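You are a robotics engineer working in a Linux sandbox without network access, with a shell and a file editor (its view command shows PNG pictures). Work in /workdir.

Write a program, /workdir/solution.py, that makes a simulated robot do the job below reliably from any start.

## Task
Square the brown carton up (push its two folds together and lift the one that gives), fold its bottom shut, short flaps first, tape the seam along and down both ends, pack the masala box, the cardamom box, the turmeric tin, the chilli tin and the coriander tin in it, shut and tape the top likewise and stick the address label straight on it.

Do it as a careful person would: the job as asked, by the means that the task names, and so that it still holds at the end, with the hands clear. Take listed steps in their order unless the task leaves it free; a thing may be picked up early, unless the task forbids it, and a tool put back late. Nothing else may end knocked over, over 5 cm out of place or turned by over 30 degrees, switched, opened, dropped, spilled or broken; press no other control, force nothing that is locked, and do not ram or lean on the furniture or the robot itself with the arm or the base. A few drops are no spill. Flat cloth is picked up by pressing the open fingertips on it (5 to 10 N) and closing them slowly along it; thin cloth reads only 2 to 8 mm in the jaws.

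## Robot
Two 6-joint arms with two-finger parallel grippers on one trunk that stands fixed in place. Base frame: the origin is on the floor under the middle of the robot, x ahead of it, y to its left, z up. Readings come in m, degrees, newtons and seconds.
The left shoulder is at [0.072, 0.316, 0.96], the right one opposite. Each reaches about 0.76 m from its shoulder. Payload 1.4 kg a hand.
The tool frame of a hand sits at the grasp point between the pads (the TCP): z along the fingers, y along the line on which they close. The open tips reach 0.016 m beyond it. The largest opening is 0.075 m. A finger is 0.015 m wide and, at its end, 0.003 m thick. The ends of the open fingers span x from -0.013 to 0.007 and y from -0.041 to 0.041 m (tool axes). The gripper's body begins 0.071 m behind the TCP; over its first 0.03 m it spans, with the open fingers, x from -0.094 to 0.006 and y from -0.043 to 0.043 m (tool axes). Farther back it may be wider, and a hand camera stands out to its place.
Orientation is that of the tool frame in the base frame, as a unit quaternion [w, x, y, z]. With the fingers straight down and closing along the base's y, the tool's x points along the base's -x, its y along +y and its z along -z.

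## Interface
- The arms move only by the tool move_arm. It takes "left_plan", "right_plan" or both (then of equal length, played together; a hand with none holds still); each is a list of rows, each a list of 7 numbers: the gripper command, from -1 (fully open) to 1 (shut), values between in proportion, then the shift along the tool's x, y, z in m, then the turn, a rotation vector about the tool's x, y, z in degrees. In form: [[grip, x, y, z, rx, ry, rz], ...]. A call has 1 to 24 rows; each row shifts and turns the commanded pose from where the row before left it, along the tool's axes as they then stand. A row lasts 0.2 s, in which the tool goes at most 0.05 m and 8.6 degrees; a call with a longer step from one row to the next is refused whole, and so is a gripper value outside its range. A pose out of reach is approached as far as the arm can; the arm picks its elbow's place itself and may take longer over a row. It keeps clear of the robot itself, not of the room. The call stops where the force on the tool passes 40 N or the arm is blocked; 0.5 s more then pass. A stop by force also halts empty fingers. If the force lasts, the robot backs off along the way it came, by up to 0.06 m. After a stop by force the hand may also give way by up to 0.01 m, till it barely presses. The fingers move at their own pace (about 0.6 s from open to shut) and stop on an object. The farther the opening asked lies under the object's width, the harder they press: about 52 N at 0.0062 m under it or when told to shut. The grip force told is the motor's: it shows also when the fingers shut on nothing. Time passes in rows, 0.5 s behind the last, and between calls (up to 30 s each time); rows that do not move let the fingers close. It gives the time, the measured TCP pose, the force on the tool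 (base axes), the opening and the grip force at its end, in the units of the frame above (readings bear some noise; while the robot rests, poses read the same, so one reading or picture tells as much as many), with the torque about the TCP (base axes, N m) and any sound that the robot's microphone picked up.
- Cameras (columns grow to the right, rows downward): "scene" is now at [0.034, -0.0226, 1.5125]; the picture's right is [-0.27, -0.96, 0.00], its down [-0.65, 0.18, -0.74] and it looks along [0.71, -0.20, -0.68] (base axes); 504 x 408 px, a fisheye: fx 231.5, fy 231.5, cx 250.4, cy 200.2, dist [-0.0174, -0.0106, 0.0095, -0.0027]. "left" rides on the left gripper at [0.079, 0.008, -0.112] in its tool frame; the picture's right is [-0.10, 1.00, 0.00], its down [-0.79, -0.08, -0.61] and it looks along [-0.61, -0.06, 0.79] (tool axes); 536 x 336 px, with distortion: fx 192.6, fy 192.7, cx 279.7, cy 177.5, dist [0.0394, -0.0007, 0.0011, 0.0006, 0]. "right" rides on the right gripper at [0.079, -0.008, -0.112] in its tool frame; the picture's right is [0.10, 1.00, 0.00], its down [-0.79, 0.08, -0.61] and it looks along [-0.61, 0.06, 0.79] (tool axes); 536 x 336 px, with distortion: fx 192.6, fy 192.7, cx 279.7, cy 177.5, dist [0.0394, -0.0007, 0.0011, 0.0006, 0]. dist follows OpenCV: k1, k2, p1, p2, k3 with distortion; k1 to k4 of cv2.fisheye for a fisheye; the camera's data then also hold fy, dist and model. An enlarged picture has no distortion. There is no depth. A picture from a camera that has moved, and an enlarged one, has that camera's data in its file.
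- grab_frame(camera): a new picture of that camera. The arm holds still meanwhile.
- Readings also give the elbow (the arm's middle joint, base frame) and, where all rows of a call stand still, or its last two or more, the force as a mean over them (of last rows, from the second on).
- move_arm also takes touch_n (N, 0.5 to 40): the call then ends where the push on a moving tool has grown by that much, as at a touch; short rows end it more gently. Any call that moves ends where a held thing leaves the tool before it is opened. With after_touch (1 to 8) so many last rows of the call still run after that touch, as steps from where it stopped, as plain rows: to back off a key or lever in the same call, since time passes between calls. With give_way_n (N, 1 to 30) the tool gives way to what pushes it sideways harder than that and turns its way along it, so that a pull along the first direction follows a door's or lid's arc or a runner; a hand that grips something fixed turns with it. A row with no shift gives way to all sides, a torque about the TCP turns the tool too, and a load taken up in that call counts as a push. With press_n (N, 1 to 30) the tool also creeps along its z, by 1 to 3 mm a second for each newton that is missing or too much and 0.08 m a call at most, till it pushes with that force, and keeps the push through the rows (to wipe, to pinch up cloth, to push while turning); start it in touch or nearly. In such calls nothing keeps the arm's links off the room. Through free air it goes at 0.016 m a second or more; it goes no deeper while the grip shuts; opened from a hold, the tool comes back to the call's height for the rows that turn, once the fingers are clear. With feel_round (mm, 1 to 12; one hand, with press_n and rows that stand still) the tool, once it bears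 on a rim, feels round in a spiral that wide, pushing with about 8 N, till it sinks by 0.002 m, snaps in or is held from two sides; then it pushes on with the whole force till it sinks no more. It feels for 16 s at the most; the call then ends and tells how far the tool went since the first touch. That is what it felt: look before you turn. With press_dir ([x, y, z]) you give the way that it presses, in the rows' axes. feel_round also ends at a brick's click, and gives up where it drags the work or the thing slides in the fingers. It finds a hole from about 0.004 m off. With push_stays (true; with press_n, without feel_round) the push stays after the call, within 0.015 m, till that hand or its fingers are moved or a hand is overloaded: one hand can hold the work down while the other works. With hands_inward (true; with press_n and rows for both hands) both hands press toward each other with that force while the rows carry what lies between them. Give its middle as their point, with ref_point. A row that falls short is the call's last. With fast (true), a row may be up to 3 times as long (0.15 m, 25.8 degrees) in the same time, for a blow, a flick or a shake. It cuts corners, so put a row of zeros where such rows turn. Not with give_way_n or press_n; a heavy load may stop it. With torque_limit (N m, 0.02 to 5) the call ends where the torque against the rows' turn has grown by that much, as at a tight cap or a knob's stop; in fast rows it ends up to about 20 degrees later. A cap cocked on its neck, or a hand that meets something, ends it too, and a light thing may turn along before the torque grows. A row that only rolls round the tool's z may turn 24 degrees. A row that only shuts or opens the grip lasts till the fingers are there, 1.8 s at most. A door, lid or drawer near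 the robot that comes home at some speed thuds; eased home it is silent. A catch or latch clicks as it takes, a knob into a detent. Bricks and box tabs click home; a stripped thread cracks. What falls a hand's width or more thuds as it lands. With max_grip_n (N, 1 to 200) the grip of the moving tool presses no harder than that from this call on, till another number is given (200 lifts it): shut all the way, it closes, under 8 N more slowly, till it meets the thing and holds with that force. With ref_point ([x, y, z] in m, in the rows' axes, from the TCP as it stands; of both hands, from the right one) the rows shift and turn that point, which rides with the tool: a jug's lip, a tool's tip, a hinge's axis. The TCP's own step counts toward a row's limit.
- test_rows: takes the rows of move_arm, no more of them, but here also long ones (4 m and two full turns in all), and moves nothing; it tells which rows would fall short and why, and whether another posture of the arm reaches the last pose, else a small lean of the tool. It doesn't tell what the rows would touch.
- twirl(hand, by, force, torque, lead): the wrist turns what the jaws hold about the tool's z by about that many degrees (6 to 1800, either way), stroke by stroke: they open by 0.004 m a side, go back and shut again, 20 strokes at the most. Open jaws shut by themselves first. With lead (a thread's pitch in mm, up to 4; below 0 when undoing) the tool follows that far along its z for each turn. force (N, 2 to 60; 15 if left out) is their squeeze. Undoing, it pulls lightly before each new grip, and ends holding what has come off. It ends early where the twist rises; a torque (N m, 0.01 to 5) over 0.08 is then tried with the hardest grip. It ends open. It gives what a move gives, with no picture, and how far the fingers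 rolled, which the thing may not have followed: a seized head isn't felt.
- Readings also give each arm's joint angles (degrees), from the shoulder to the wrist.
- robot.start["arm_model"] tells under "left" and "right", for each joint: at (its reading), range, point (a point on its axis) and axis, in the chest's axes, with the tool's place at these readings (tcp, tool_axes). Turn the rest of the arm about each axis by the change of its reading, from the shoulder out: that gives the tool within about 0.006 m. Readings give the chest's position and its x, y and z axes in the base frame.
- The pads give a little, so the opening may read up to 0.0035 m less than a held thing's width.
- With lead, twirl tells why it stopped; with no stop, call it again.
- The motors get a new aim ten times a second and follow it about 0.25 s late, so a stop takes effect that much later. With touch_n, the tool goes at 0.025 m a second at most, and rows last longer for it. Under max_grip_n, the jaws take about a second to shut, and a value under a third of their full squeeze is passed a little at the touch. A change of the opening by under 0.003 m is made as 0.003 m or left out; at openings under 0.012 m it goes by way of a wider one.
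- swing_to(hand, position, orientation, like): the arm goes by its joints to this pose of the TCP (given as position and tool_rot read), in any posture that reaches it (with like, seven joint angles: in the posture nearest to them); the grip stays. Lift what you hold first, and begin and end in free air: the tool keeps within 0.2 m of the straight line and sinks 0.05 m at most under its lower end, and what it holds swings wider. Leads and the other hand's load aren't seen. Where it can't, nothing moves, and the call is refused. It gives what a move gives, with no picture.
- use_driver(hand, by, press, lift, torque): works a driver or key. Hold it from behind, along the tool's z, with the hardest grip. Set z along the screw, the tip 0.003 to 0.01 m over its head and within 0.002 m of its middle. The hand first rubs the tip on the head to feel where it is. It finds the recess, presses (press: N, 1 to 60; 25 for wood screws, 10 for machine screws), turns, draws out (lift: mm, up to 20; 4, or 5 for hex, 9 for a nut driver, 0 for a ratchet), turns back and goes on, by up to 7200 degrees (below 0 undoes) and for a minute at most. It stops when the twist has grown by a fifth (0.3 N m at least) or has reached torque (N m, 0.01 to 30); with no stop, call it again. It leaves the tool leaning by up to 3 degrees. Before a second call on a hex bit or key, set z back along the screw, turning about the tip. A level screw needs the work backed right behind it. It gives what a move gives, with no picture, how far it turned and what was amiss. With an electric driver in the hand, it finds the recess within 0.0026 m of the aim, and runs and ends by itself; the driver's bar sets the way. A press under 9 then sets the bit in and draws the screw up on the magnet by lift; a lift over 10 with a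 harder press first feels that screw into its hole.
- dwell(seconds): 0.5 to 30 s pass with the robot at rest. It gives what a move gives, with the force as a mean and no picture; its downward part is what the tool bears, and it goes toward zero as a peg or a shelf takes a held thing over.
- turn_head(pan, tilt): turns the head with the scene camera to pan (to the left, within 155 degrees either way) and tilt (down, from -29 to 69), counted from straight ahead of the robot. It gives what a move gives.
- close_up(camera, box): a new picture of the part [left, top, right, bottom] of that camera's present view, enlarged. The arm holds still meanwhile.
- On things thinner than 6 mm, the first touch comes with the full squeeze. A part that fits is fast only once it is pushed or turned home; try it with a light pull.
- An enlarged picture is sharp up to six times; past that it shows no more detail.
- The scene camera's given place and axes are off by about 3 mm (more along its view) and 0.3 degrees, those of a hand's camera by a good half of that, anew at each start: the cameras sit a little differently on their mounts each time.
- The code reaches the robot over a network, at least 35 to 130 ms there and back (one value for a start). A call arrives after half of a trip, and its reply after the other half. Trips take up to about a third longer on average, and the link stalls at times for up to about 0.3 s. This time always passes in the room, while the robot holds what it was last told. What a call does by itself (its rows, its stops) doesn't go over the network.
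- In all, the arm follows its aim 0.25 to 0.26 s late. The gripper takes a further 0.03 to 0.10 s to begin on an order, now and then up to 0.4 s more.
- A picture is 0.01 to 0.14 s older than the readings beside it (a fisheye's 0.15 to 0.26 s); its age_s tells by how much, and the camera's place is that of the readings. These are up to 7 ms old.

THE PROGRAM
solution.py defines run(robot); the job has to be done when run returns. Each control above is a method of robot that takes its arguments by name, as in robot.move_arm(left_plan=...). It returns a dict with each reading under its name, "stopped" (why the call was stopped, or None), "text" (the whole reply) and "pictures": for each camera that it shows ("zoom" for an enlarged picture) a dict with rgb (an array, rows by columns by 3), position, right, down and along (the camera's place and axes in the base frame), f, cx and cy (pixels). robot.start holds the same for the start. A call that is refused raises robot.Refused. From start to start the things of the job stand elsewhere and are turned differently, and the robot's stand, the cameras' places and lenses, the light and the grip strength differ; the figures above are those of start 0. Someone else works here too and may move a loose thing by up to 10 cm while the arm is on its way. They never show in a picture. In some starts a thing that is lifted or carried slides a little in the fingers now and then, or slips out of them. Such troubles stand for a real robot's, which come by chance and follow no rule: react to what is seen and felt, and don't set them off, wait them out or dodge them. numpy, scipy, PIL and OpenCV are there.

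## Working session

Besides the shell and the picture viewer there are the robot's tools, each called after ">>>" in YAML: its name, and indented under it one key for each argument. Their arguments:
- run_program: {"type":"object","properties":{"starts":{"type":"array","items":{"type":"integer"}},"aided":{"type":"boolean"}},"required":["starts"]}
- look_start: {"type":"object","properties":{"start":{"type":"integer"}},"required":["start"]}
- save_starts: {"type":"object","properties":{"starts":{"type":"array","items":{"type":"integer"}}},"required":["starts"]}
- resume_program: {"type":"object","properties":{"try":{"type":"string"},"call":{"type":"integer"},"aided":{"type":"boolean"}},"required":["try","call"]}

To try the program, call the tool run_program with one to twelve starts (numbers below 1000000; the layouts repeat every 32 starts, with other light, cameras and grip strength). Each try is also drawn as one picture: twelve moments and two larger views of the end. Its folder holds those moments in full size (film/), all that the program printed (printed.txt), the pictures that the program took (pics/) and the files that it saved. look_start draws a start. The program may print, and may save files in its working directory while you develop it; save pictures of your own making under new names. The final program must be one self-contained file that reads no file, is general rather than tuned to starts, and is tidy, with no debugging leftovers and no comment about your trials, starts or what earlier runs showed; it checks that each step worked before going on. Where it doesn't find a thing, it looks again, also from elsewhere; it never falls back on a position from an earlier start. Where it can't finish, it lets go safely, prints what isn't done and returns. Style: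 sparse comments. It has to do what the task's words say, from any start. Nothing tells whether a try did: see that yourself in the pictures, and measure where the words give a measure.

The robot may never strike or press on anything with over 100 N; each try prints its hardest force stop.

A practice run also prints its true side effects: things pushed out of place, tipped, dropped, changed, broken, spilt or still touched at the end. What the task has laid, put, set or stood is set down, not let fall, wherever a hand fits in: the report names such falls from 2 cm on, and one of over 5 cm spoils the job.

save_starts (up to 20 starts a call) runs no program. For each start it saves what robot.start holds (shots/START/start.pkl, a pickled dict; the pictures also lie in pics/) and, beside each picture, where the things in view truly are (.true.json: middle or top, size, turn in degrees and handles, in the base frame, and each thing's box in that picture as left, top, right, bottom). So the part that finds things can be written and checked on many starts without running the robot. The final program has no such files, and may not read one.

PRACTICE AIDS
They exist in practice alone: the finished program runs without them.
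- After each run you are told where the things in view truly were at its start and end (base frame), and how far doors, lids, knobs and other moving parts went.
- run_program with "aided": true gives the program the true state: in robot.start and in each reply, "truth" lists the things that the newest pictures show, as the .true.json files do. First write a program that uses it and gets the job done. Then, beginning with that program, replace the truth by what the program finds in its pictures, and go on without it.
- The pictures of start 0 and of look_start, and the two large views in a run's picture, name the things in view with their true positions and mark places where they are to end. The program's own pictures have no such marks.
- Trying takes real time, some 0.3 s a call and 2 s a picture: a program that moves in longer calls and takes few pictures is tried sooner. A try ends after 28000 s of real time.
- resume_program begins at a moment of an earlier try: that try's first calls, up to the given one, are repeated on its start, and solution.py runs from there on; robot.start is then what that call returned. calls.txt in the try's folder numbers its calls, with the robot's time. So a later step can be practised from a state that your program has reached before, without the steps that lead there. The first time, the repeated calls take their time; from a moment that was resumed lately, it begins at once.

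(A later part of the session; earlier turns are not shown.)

View /tmp/a.png

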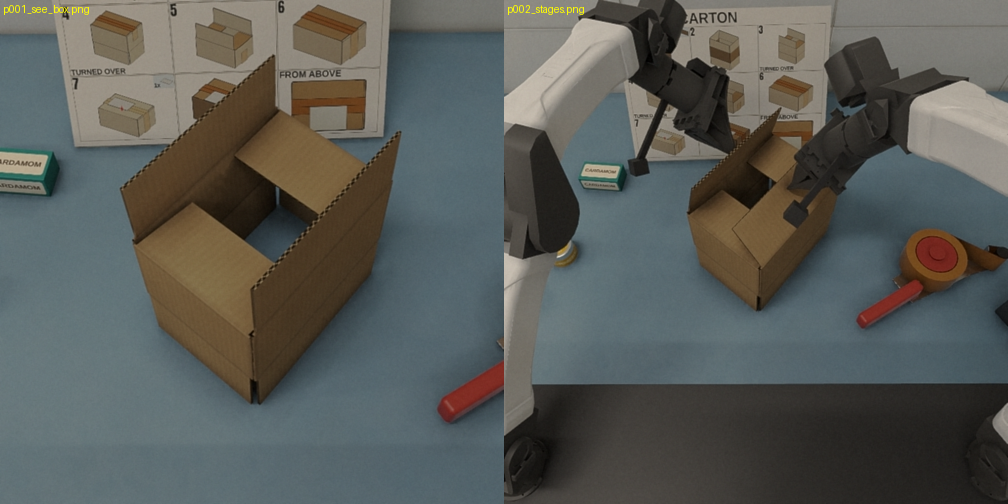

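```bash
cd /workdir/dev; ls; wc -l base.py see.py job.py dbg.py e1.py; cat mk.sh; cat e1.py; cat dbg.py
```

```text
base.py
dbg.py
e1.py
e2.py
job.py
lay.py
mk.sh
off.py
offjob.py
offsee.py
old
see.py
t24.py
t25.py
t26.py
t27.py
t28.py
t29.py
t30.py
  393 base.py
  253 see.py
  973 job.py
  120 dbg.py
    2 e1.py
 1741 total
#!/bin/bash
cd /workdir/dev; cat base.py see.py job.py dbg.py "$@" > /workdir/solution.py; python3 -m py_compile /workdir/solution.py; python3 -m pyflakes /workdir/solution.py 2>/dev/null
def run(robot):
    stages(Job(robot), ['survey', 'square', 'park_gun', 'stand_tube', 'crease_flaps', 'true_tube', 'shut_bottom', 'tape_seam', 'turn_over', 'true_tube2', 'spread_flaps', 'pack', 'shut_top', 'tape_seam2', 'return_gun', 'turn_box', 'peel_label'])

# ---- development helpers ----
from PIL import Image
import pickle, time, glob, copy, sys
np.set_printoptions(precision=4, suppress=True, linewidth=200)
NPIC = [0]
def shot(b, v, reply=None):
    NPIC[0] += 1
    f = sys._getframe(2); names = []
    while f and len(names) < 1:
        if f.f_code.co_name not in ('search', 'find', '<lambda>', 'look', 'glance'): names.append(f.f_code.co_name)
        f = f.f_back
    name = 'p%03d_%s' % (NPIC[0], names[0])
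    Image.fromarray(v.rgb).save(name + '.png')
    if reply and reply.get('truth'): b.last['truth'] = reply['truth']
    d = {k: getattr(v, k) for k in ('o', 'R', 'K', 'fisheye', 'dist', 'blue')}
    d.update(truth=reply and reply.get('truth'), q=(b.L.q, b.R.q), gap=(b.L.gap, b.R.gap), free=np.packbits(v.free > 0))
    pickle.dump(d, open(name + '.pkl', 'wb'))
def st(b, tag, *arms):
    for a in arms or (b.L, b.R):
        print('  ', tag, a.name[0], 't%.0f' % b.last['t'], a.p.round(3), 'e', (1000 * (a.p - a.cp)).round().astype(int), 'F', a.force.round().astype(int), 'gap %.1f' % (1000 * a.gap))
def tr(b, *keys):
    out = []
    for t in b.last.get('truth') or []:
        n = t['name'].replace('brown carton ', '')
        if 'now' in t and 'now' in keys: out.append('%s=%.0f' % (''.join(w[0] for w in n.split()), t['now']))
        elif t['name'] in keys: out.append('%s %s %s tilt %s' % (n, t.get('centre', t.get('top')), t.get('yaw'), t.get('tilt')))
    print('   truth:', ' '.join(sorted(out)))
def thing(b, name):
    for t in b.last.get('truth') or []:
        if t['name'] == name: return t
def err(b, name, pose):
    t = thing(b, name if name not in ('flat', 'tube', 'box') else 'brown carton'); more = ''
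    if not t: return print('seen', name, np.round(pose, 3)) if 'gun' not in name else None
    c, yaw = np.array(t['centre']), t['yaw']
    if name in ('flat', 'tube'):
        yaw += 90; c = c - 0.075 * yawed(yaw) @ Y
        w = thing(b, 'brown carton left wall') or thing(b, 'brown carton right wall'); more = w and w['now']
    if name == 'address label': yaw += 90
    if name == 'box':
        d = min((s * 0.0765 * yawed(yaw - pose[3]) @ Y for s in (1, -1)), key=lambda d: np.linalg.norm((c + d)[:2] - pose[:2])); c = c + d; more = t['tilt']
    e = (1000 * (pose[:2] - c[:2])).round()
    if name not in ('box', 'tube', 'flat'):
        if np.abs(e).max() < 5.5 and ('tin' in name or abs(wrap(pose[2] - yaw, 180)) < 6): return
    print('seen', name, np.round(pose, 3), 'err', e, round(wrap(pose[2] - yaw, 180), 1), more)
def truebox(b):
    t = thing(b, 'brown carton')
    if not t: return b.box
    c = np.array(t['centre']); k = min((t['yaw'], t['yaw'] + 180), key=lambda a: abs(wrap(a - b.box.yaw)))
    n = yawed(k - 90) @ X
    c = min((c + s * 0.0765 * n for s in (1, -1)), key=lambda p: np.linalg.norm((p - b.box.c)[:2]))
    return Box(*c[:2], k, b.box.c[2])
def gunerr(b):
    g = thing(b, 'red tape gun')
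    if not g: return ''
    c, h = np.array(g['centre']), np.array(g['handles'][0])
    ec, eh = c - b.on_gun(vec(0, 0, 0.029)), h - b.on_gun(vec(-0.0927, -0.0178, 0.029))
    e = ec + 1.5 * (ec - eh)
    return 'err', (1000 * b.box.local(b.box.c + e)).round(), 'true', (1000 * truebox(b).local(b.on_gun(ROLLER) + e)).round()
def intrue(b, name, s, w):
    t = thing(b, name)
    if t: print('   inside', name, (1000 * (truebox(b).local(np.array(t['centre'])) - (s, w, -0.077))).round(), round(wrap(t['yaw'] - b.box.yaw, 180)), t.get('tilt'))
_take = Body.take
_KNOWN = ('stopped', 'text', 'truth', 'pictures', 'chest', 'head pan', '_position', '_tool_rot', '_contact_force', '_mean force', '_wrist_torque', '_finger_gap', '_gripper_force', '_joint angles', '_elbow', 'joints allow', 'stops so far')
def _logtake(self, r):
    for k in r:
        if k != 't' and not any(s in k for s in _KNOWN): print('   [t=%s] %s: %s' % (r.get('t'), k, r[k]))
    if r.get('stopped'): print('   [t=%s] STOP %s' % (r.get('t'), r['stopped'].split(';')[0].split('(the read')[0]))
    return _take(self, r)
Body.take = _logtake
_route = Body.route
def _logroute(self, arm, goal, gap, **k):
    way = _route(self, arm, goal, gap, **k)
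    Q = np.vstack([np.linspace(a, b, 2 + int(np.abs(b - a).max() / 0.07)) for a, b in zip(way, way[1:])])
    r = self.room(arm, Q, gap)
    if r.min() < min(r[0], r[-1], 0.015) - 0.006 or r[-1] < -0.004: print('   TIGHT route', arm.name, r[[0, r.argmin(), -1]].round(3), sys._getframe(2).f_code.co_name)
    return way
Body.route = _logroute
class Counted:
    def __init__(self, robot): self.__dict__.update(real=robot, n=0)
    def __getattr__(self, k):
        v = getattr(self.real, k)
        if k in ('start', 'Refused'): return v
        def call(*a, **kw):
            self.n += 1
            return v(*a, **kw)
        return call
def _key(b): return np.r_[b.last['t'] * 0.002, b.L.p, b.R.p]
def mark(b, name):
    b.go(b.R)
    d = {k: v for k, v in b.__dict__.items() if k not in ('robot', 'L', 'R', 'last', 'whole', 'box')}
    d['whole'] = {k: getattr(b.whole, k) for k in ('o', 'R', 'K', 'fisheye', 'dist', 'blue', 'rgb')}
    if getattr(b, 'box', None): d['box'] = (*b.box.c[:2], b.box.yaw, b.box.c[2])
    arms = [{k: getattr(x, k) for k in ('cp', 'cR', 'sent', 'trim', 'twist', 'grip', 'load', 'source')} for x in (b.L, b.R)]
    pickle.dump((_key(b), name, d, arms, b.robot.n), open('mark_%03d_%s.pkl' % (b.robot.n, name), 'wb'))
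    print('== %s @%d t=%.0f cpu=%.0f' % (name, b.robot.n, b.last['t'], time.process_time()))
def resume(b):
    b.robot = Counted(b.robot)
    if b.last['t'] < 0.5: return None
    best = min(((np.abs(m[0] - _key(b)).sum(), i, m) for i, m in enumerate(pickle.load(open(f, 'rb')) for f in sorted(glob.glob('/workdir/runs/*/mark_*.pkl'))[::-1][:500])), key=lambda k: (round(k[0], 3), k[1]))
    _, name, d, arms, b.robot.n = best[2]
    w = Picture.__new__(Picture); w.__dict__.update(d['whole']); d['whole'] = w
    if 'box' in d: d['box'] = Box(*d['box'])
    d['blocks']['trunk'] = b.blocks['trunk']
    b.__dict__.update(d)
    for x, s in zip((b.L, b.R), arms): x.__dict__.update(s)
    print('resumed after', name, round(best[0], 4))
    return name
import builtins
LOG = open('log.txt', 'w')
def print(*a, **k):
    builtins.print(*a, file=LOG, flush=True)
def stages(b, names, last=None):
    done = resume(b)
    for name in names[names.index(done) + 1 if done else 0:]:
        try: getattr(b, name.rstrip('0123456789'))()
        except (Failed, Upset) as e:
            builtins.print('FAILED', name, e); print('FAILED', name, e); b.look(vec(0.42, 0, 0.8), 110); tr(b, 'now', 'brown carton'); return
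        mark(b, name)
        if name == last: return
```

```bash
cd /workdir/dev; cat base.py
```

```text
from contextlib import suppress
from functools import lru_cache

import numpy as np
import cv2
from scipy.spatial.transform import Rotation as Rot
from scipy.optimize import least_squares

TABLE = 0.74
X, Y, Z = np.eye(3)
SWEEP = np.array([1.0, 1.0, 0.8, 0.5, 0.5, 0.3])
STIFFNESS = np.array([350.0, 350.0, 350.0, 10.0, 11.0, 10.0])


def vec(*a):
    return np.array(a, float)


def unit(v):
    v = np.asarray(v, float)
    return v / np.linalg.norm(v)


def rot(axis, deg):
    return Rot.from_rotvec(unit(axis) * np.radians(deg)).as_matrix()


def turn_between(Ra, Rb):
    return Rot.from_matrix(Ra.T @ Rb).as_rotvec(degrees=True)


def tool(z, x):
    """Tool frame with the fingers along z and the camera on the side of x."""
    z = unit(z)
    x = unit(np.asarray(x, float) - z * np.dot(x, z))
    return np.column_stack([x, np.cross(z, x), z])


def down(yaw=0.0):
    return rot(Z, yaw) @ tool(-Z, -X)


def wrap(a, period=360.0):
    return (a + period / 2) % period - period / 2


def heading(v):
    return np.degrees(np.arctan2(v[1], v[0]))


def sincos(deg):
    return np.sin(np.radians(deg)), np.cos(np.radians(deg))


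def yawed(deg):
    s, c = sincos(deg)
    return np.array([[c, -s, 0], [s, c, 0], [0, 0, 1.0]])


def lifted(p, z):
    return vec(p[0], p[1], z)


class Chain:
    def __init__(self, model, chest, side):
        used = [0, 1, 3, 4, 5, 6]
        self.side = side
        self.at = np.radians(np.array(model['at'])[used])
        self.limits = np.radians(np.array(model['range'])[used])
        self.points = np.array(model['point'])[used] + chest
        self.axes = np.array([unit(a) for a in np.array(model['axis'])[used]])
        self.cross = [np.cross(np.eye(3), a) for a in self.axes]
        self.tcp = np.array(model['tcp']) + chest
        self.R = Rot.from_matrix(np.array(model['tool_axes']).T).as_matrix()
        self.level = [v[0] for v in self.fk(np.radians([[0, 0, 90, 0, 90, 0]]))]
        self.base = lifted(self.level[2][0], 0)

    def fk(self, Q):
        """Tool positions and orientations, and the joints' points and axes, for rows of joint angles."""
        R, t, P, A = np.tile(np.eye(3), (len(Q), 1, 1)), np.zeros((len(Q), 3)), [], []
        for i in range(6):
            P.append(R @ self.points[i] + t)
            A.append(R @ self.axes[i])
            a, K = (Q[:, i] - self.at[i])[:, None, None], self.cross[i]
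            R = R @ (np.eye(3) + np.sin(a) * K + (1 - np.cos(a)) * (K @ K))
            t = P[-1] - R @ self.points[i]
        return R @ self.tcp + t, R @ self.R, np.stack(P, 1), np.stack(A, 1)

    def ik(self, p, R):
        """Joint angles for one or many poses, and their margin in degrees to the limits (below 0: out of reach)."""
        tcp, flat, (_, shoulder, elbow, knuckle, wrist, _), _ = self.level
        wrist, fore, upper = lifted(wrist, knuckle[2]), knuckle - elbow, elbow[2] - shoulder[2]
        M = R @ flat.T
        w = p + M @ (wrist - tcp) - self.base
        swing = np.arctan2(w[..., 1], w[..., 0])
        c, s = np.cos(swing), np.sin(swing)
        aside = M[..., 1, :] * c[..., None] - M[..., 0, :] * s[..., None]
        pitch = np.arctan2(-M[..., 2, 0], M[..., 0, 0] * c + M[..., 1, 0] * s)
        link, long = wrist[0] - knuckle[0], np.hypot(fore[0], fore[2])
        out = np.hypot(w[..., 0], w[..., 1]) - link * np.cos(pitch) - shoulder[0] + self.base[0]
        up = w[..., 2] + link * np.sin(pitch) - shoulder[2]
        bend = np.arccos(np.clip((out ** 2 + up ** 2 - upper ** 2 - long ** 2) / (2 * upper * long), -1, 1))
        q2 = np.arctan2(out, up) - np.arctan2(long * np.sin(bend), upper + long * np.cos(bend))
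        q3 = bend + np.arctan2(fore[2], fore[0])
        q = np.stack([-self.side * swing, q2, q3, pitch - q2 - q3 + np.pi / 2, np.pi / 2 + self.side * np.arcsin(np.clip(aside[..., 0], -1, 1)),
                      self.side * np.arctan2(aside[..., 2], aside[..., 1])], -1)
        margin = np.minimum(q - self.limits[:, 0], self.limits[:, 1] - q).min(-1)
        return q, np.degrees(np.minimum(margin, 0.5 * bend - 0.12))


class Arm:
    def __init__(self, name, start):
        self.name = name
        self.side = 1 if name == 'left' else -1
        self.chain = Chain(start['arm_model'][name], np.array(start['chest position']), self.side)
        self.let_go()
        self.read(start)
        self.resync()
        self.grip = 1.0 if self.squeeze > 5 else opening(self.gap)

    def read(self, r):
        n = self.name
        w, x, y, z = r[n + '_tool_rot']
        self.p = np.array(r[n + '_position'])
        self.R = Rot.from_quat([x, y, z, w]).as_matrix()
        self.q = np.radians(np.array(r[n + '_joint angles'])[[0, 1, 3, 4, 5, 6]])
        self.force = np.array(r.get(n + '_mean force', r[n + '_contact_force']))
        self.torque = np.array(r[n + '_wrist_torque'])
        self.gap = r[n + '_finger_gap']
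        self.squeeze = r[n + '_gripper_force']

    @property
    def tip(self):
        return self.p + 0.016 * self.R[:, 2]

    def let_go(self):
        self.load, self.source = np.zeros((0, 4)), None

    def resync(self):
        self.cp, self.cR = self.sent = self.p, self.R
        self.trim, self.twist = np.zeros(3), np.eye(3)

    def balls(self, Q, gap, loaded=True):
        """Centres and radii of balls that cover arm, hand and load, for rows of joint angles."""
        p, R, P, A = self.chain.fk(np.atleast_2d(Q))
        hand = np.vstack([hand_spheres(gap), self.load[:None if loaded else 0]])
        joints = (p + R @ vec(-0.044, 0, -0.185), P[:, 3], P[:, 2], P[:, 1])
        links = [np.linspace(a, b, n, axis=1) for a, b, n in zip(joints, joints[1:], (3, 7, 7))]
        motor = joints[0] + 0.062 * self.side * A[:, 4]
        centres = np.concatenate([p[:, None] + hand[:, :3] @ R.transpose(0, 2, 1), motor[:, None], *links], axis=1)
        return centres, np.r_[hand[:, 3], np.full(18, 0.038)]

    def loaded(self, p, R, *pushes):
        """The command under which the soft arm rests at p, R while it exerts each (force, at point)."""
        q = self.chain.ik(p, R)[0][None]
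        p0, _, P, A = (v[0] for v in self.chain.fk(q))
        tau = sum(np.cross(A, at - P) @ force for force, at in pushes)
        p1, R1, _, _ = self.chain.fk(q + tau / STIFFNESS)
        return p + p1[0] - p0, R1[0]

    def margin(self, p, R):
        return self.chain.ik(p, R)[1]

    def leant(self, p, R, margin=5):
        """R with the fingers leant outward as far as the arm needs to reach p."""
        leans = Rot.from_rotvec(np.arange(0, 60, 1.5)[:, None] * unit(np.cross(p - self.chain.base, Z)), degrees=True).as_matrix() @ R
        return leans[np.argmax(self.margin(p, leans) > margin)]


def opening(gap):
    return float(np.clip(1 - 2 * gap / 0.075, -1, 1))


def subdivided(ways, step, turn):
    """Ways of equal length, filled in so that no row of any of them shifts or turns too far."""
    full = [[way[0]] for way in ways]
    for k in range(1, len(ways[0])):
        legs = [(way[k][0] - way[k - 1][0], turn_between(way[k - 1][1], way[k][1])) for way in ways]
        n = max(1, *(int(np.ceil(max(np.linalg.norm(d) / step, np.linalg.norm(r) / turn) - 1e-6)) for d, r in legs))
        for rows, way, (d, r) in zip(full, ways, legs):
            (p, R, _), grip = way[k - 1], way[k][2]
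            rows += [(p + d * s, R @ Rot.from_rotvec(r * s, degrees=True).as_matrix(), grip) for s in np.arange(1, n + 1) / n]
    return full


class Upset(Exception):
    """A step went wrong in a way that another try may mend."""


class Body:
    def __init__(self, robot):
        self.robot = robot
        self.L, self.R = Arm('left', robot.start), Arm('right', robot.start)
        self.last = robot.start
        self.heard = []
        self.blocks = {'table': [(vec(0.7, 0, TABLE - 0.1), np.eye(3), vec(1.0, 2.0, 0.2))],
                       'trunk': [(vec(-0.03, 0, 1.1), np.eye(3), vec(0.1, 0.12, 1.0)), (vec(0.04, 0, 0.875), np.eye(3), vec(0.232, 0.824, 0.03))]}
        self.dice = np.random.default_rng(0)

    def take(self, r):
        if 'left_position' in r:
            self.L.read(r)
            self.R.read(r)
            self.last = r
            self.heard += str(r.get('heard', '')).split(', ')
        return r

    def move(self, paths, step=0.035, turn=7.5, rest=0, strict=True, **options):
        """Plays waypoints (position, orientation, grip) of one or both arms in step. Tells why it stopped, if it did."""
        wanted, ways = {}, []
        for a, way in paths.items():
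            wanted[a] = (a.cp, a.cR, a.grip)
            ways.append([(*a.sent, a.grip)])
            for k in range(max(len(w) for w in paths.values())):
                p, R, g = (old if new is None else new for old, new in zip(wanted[a], (*way[min(k, len(way) - 1)], None, None)))
                wanted[a] = (p, a.leant(p, R, 0), g)
                ways[-1].append((p + a.trim, a.twist @ wanted[a][1], g))
        ways = [[way[0]] + [(p, a.leant(p, R, 0), g) for p, R, g in way[1:]] for a, way in zip(paths, subdivided(ways, step, turn))]
        ways = dict(zip(paths, subdivided(ways, 0.049, 8.5)))
        rows = {a: [[float(v) for v in (g, *(R0.T @ (p - p0)), *turn_between(R0, R))] for (p0, R0, _), (p, R, g) in zip(way, way[1:])]
                + [[float(way[-1][2])] + [0.0] * 6] * rest for a, way in ways.items()}
        total = len(next(iter(rows.values())))
        size = int(np.ceil(total / np.ceil(total / 24)))
        for i in range(0, total, size):
            r = self.take(self.robot.move_arm(**{a.name + '_plan': rows[a][i:i + size] for a in paths}, **options))
            why = r['stopped'] or next((k for k in r if 'out of reach' in k), None)
            if why:
                for a in paths:
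                    a.resync()
                    a.grip = rows[a][i][0]
                    if 'left the tool' in why and (a.name + ' hand' in why or len(paths) == 1):
                        a.let_go()
                if strict:
                    raise Upset(why)
                return why
        for a in paths:
            a.cp, a.cR, a.grip = np.array(wanted[a][0]), np.array(wanted[a][1]), wanted[a][2]
            a.sent = ways[a][-1][:2]
        return None

    def settle(self, *arms, pose=None, within=0.002):
        """Trims the commands till the soft arms read the wanted poses."""
        for _ in range(3):
            off = {a: pose or (a.cp, a.cR) for a in arms}
            off = {a: (p, R) for a, (p, R) in off.items()
                   if np.linalg.norm(p - a.p) > within or np.linalg.norm(turn_between(a.R, R)) > 1.2}
            if not off:
                return
            for a, (p, R) in off.items():
                a.trim = a.trim + p - a.p
                a.twist = a.twist @ R @ a.R.T
            self.move({a: [(None,)] for a in off}, rest=1)

    def feel(self, poses, way, start=0.008, most=0.014):
        """Moves the hands in small steps along way till each bears on something. Tells how far beyond its pose that is."""
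        self.move({a: [(p - start * way, *more)] for a, (p, *more) in poses.items()}, step=0.014)
        going = list(poses)
        for depth in np.arange(0.005 - start, most + 0.003, 0.005):
            before = {a: a.p for a in going}
            self.move({a: [(poses[a][0] + depth * way,)] for a in going}, rest=1)
            going = [a for a in going if (a.p - before[a]) @ way > 0.0022]
            if not going:
                break
        return {a: (a.p - poses[a][0]) @ way for a in poses}

    def other(self, arm):
        return self.R if arm is self.L else self.L

    def room(self, arm, Q, gap, beside=None, ignore=()):
        """How far the arm stays from the things and from the other arm, for rows of joint angles."""
        c, r = arm.balls(Q, gap)
        blocks = [k for name, ks in self.blocks.items() if name not in ignore for k in ks]
        least = np.min([(outside(c, *k) - r).min(1) for k in blocks], axis=0)
        other = self.other(arm)
        c2, r2 = other.balls(other.q if beside is None else beside, other.gap)
        return np.min([least, apart(c, r, c2, r2), apart(c[:, :-17], r[:-17], c[:, -5:], r[-5:])], axis=0)

    def route(self, arm, goal, gap, wide=0.028):
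        """Joint corners of a short way to the goal that keeps off everything known."""
        ends = np.array([arm.q, goal])
        tight = self.room(arm, ends, gap) - 0.004
        tips = arm.chain.fk(ends)[0]

        def lack(way):
            Q = np.vstack([np.linspace(a, b, 2 + int(np.abs(b - a).max() / 0.07)) for a, b in zip(way, way[1:])])
            near = np.linalg.norm(arm.chain.fk(Q)[0][:, None] - tips, axis=2)
            return (np.minimum(wide, (tight + 0.2 * near).min(1)) - self.room(arm, Q, gap)).max()

        def cost(way):
            return 400 * max(lack(way), 0) + sum(np.linalg.norm((b - a) * SWEEP) for a, b in zip(way, way[1:]))

        if lack(ends) <= 0:
            return ends
        low, high = (arm.chain.limits + vec(0.12, -0.12)).T
        lifts = [np.radians([0, -a, -e, 0, 0, 0]) for a in (0, 10, 25) for e in (0, 15, 30)]
        ways = [np.array([ends[0], *np.clip(ends + d, low, high), ends[1]]) for d in lifts]
        best, way = min(((cost(w), w) for w in ways), key=lambda cw: cw[0])
        for k in range(400):
            if k >= 40 and k % 20 == 0 and lack(way) <= 0.001:
                break
            trial = way.copy()
            moved = self.dice.choice([[1, 0], [0, 1], [1, 1]])[:, None] * self.dice.normal(0, self.dice.choice([0.05, 0.15, 0.4]), 6)
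            trial[1:3] = np.clip(trial[1:3] + moved, low, high)
            c = cost(trial)
            if c < best:
                best, way = c, trial
        return way

    def travel(self, goals, **options):
        """Takes arms through free air to poses (position, orientation and grip, if that changes)."""
        for a, (p, R, *grip) in goals.items():
            R = a.leant(p, R, 0)
            gap = max(a.gap, 0.0375 * (1 - grip[0])) if grip else a.gap
            for last in (False, True):
                way = self.route(a, a.chain.ik(p, R)[0], gap)
                Q = np.vstack([np.linspace(u, v, 2 + int(np.abs(v - u).max() / 0.17))[1:] for u, v in zip(way, way[1:])])
                a.trim, a.twist = np.zeros(3), np.eye(3)
                poses = list(zip(*a.chain.fk(Q)[:2]))[:-1] + [(p, R)]
                why = self.move({a: [(*w, *grip) for w in poses]}, strict=last, **{'step': 0.045, 'turn': 8.4, **options})
                if not why:
                    break
                if 'out of reach' not in why:
                    raise Upset(why)

    def go(self, arm, p=None, R=None, grip=None, **options):
        return self.move({arm: [(p, R, grip)]}, **options)

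    def play(self, *way, **options):
        return self.move({a: [poses[a] for poses in way] for a in way[0]}, **options)


class View:
    def __init__(self, pic):
        self.rgb = np.asarray(pic['rgb'])
        self.o = np.array(pic['position'], float)
        self.R = Rot.from_matrix(np.column_stack([pic['right'], pic['down'], pic['along']])).as_matrix()
        self.K = np.array([[pic['f'], 0, pic['cx']], [0, pic.get('fy', pic['f']), pic['cy']], [0, 0, 1.0]])
        self.fisheye = pic.get('model') == 'fisheye'
        self.dist = np.array(pic.get('dist', np.zeros(5)), float)

    def project(self, points):
        c = (np.asarray(points, float) - self.o) @ self.R
        flat = c.reshape(-1, 3)
        k = self.dist
        if self.fisheye:
            r = np.hypot(flat[:, 0], flat[:, 1]) + 1e-12
            t = np.arctan2(r, flat[:, 2])
            s = t * (1 + k[0] * t ** 2 + k[1] * t ** 4 + k[2] * t ** 6 + k[3] * t ** 8) / r
            u, v = flat[:, 0] * s, flat[:, 1] * s
        else:
            x, y = (flat[:, :2] / np.maximum(flat[:, 2:], 1e-3)).T
            r2 = np.minimum(x * x + y * y, 9.0)
            s = 1 + k[0] * r2 + k[1] * r2 ** 2
            u = x * s + 2 * k[2] * x * y + k[3] * (r2 + 2 * x * x)
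            v = y * s + k[2] * (r2 + 2 * y * y) + 2 * k[3] * x * y
        uv = np.stack([u * self.K[0, 0] + self.K[0, 2], v * self.K[1, 1] + self.K[1, 2]], -1)
        return uv.reshape(c.shape[:-1] + (2,))

    def rays(self, uv):
        uv = np.asarray(uv, float)
        undo = cv2.fisheye.undistortPoints if self.fisheye else cv2.undistortPoints
        n = undo(uv.reshape(-1, 1, 2), self.K, self.dist).reshape(-1, 2)
        return (np.c_[n, np.ones(len(n))] @ self.R.T).reshape(uv.shape[:-1] + (3,))

    def on_plane(self, uv, z):
        d = self.rays(uv)
        return self.o + d * (z - self.o[2]) / d[..., 2:]


@lru_cache(64)
def hand_spheres(gap):
    """Rows of x, y, z, radius in the tool frame."""
    s = []
    for z, thick in ((0.013, 0.003), (0.004, 0.006), (-0.008, 0.009), (-0.022, 0.013), (-0.038, 0.019), (-0.055, 0.026)):
        r, back = thick / 2, -0.005 - 1.26 * (0.015 - z)
        for x in np.linspace(0.006 - r, back + r, 2 + int(-back / 0.015)):
            s += [(x, side * (gap / 2 + r), z, r) for side in (-1, 1)]
    s += [(x, y, -0.083, 0.012) for x in np.linspace(-0.085, -0.006, 6) for y in np.linspace(-0.035, 0.035, 5)]
    s += [(-0.044, 0, z, 0.032) for z in (-0.115, -0.14, -0.165)]
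    s += [(0.08, 0, -0.125, 0.019), (0.055, 0, -0.13, 0.013), (0.03, 0, -0.13, 0.013), (0.005, 0, -0.13, 0.013)]
    return np.array(s)


def apart(centres, radii, others, sizes):
    """The least gap between two sets of balls, for each row."""
    d = (centres ** 2).sum(2)[:, :, None] + (others ** 2).sum(2)[:, None] - 2 * centres @ others.transpose(0, 2, 1)
    return (np.sqrt(np.maximum(d, 0)) - radii[:, None] - sizes).min((1, 2))


def outside(points, middle, axes, size):
    """Signed distance of points from a block."""
    d = np.abs((points - middle) @ axes) - np.asarray(size) / 2
    return np.linalg.norm(np.maximum(d, 0), axis=-1) + np.minimum(d.max(-1), 0)
```

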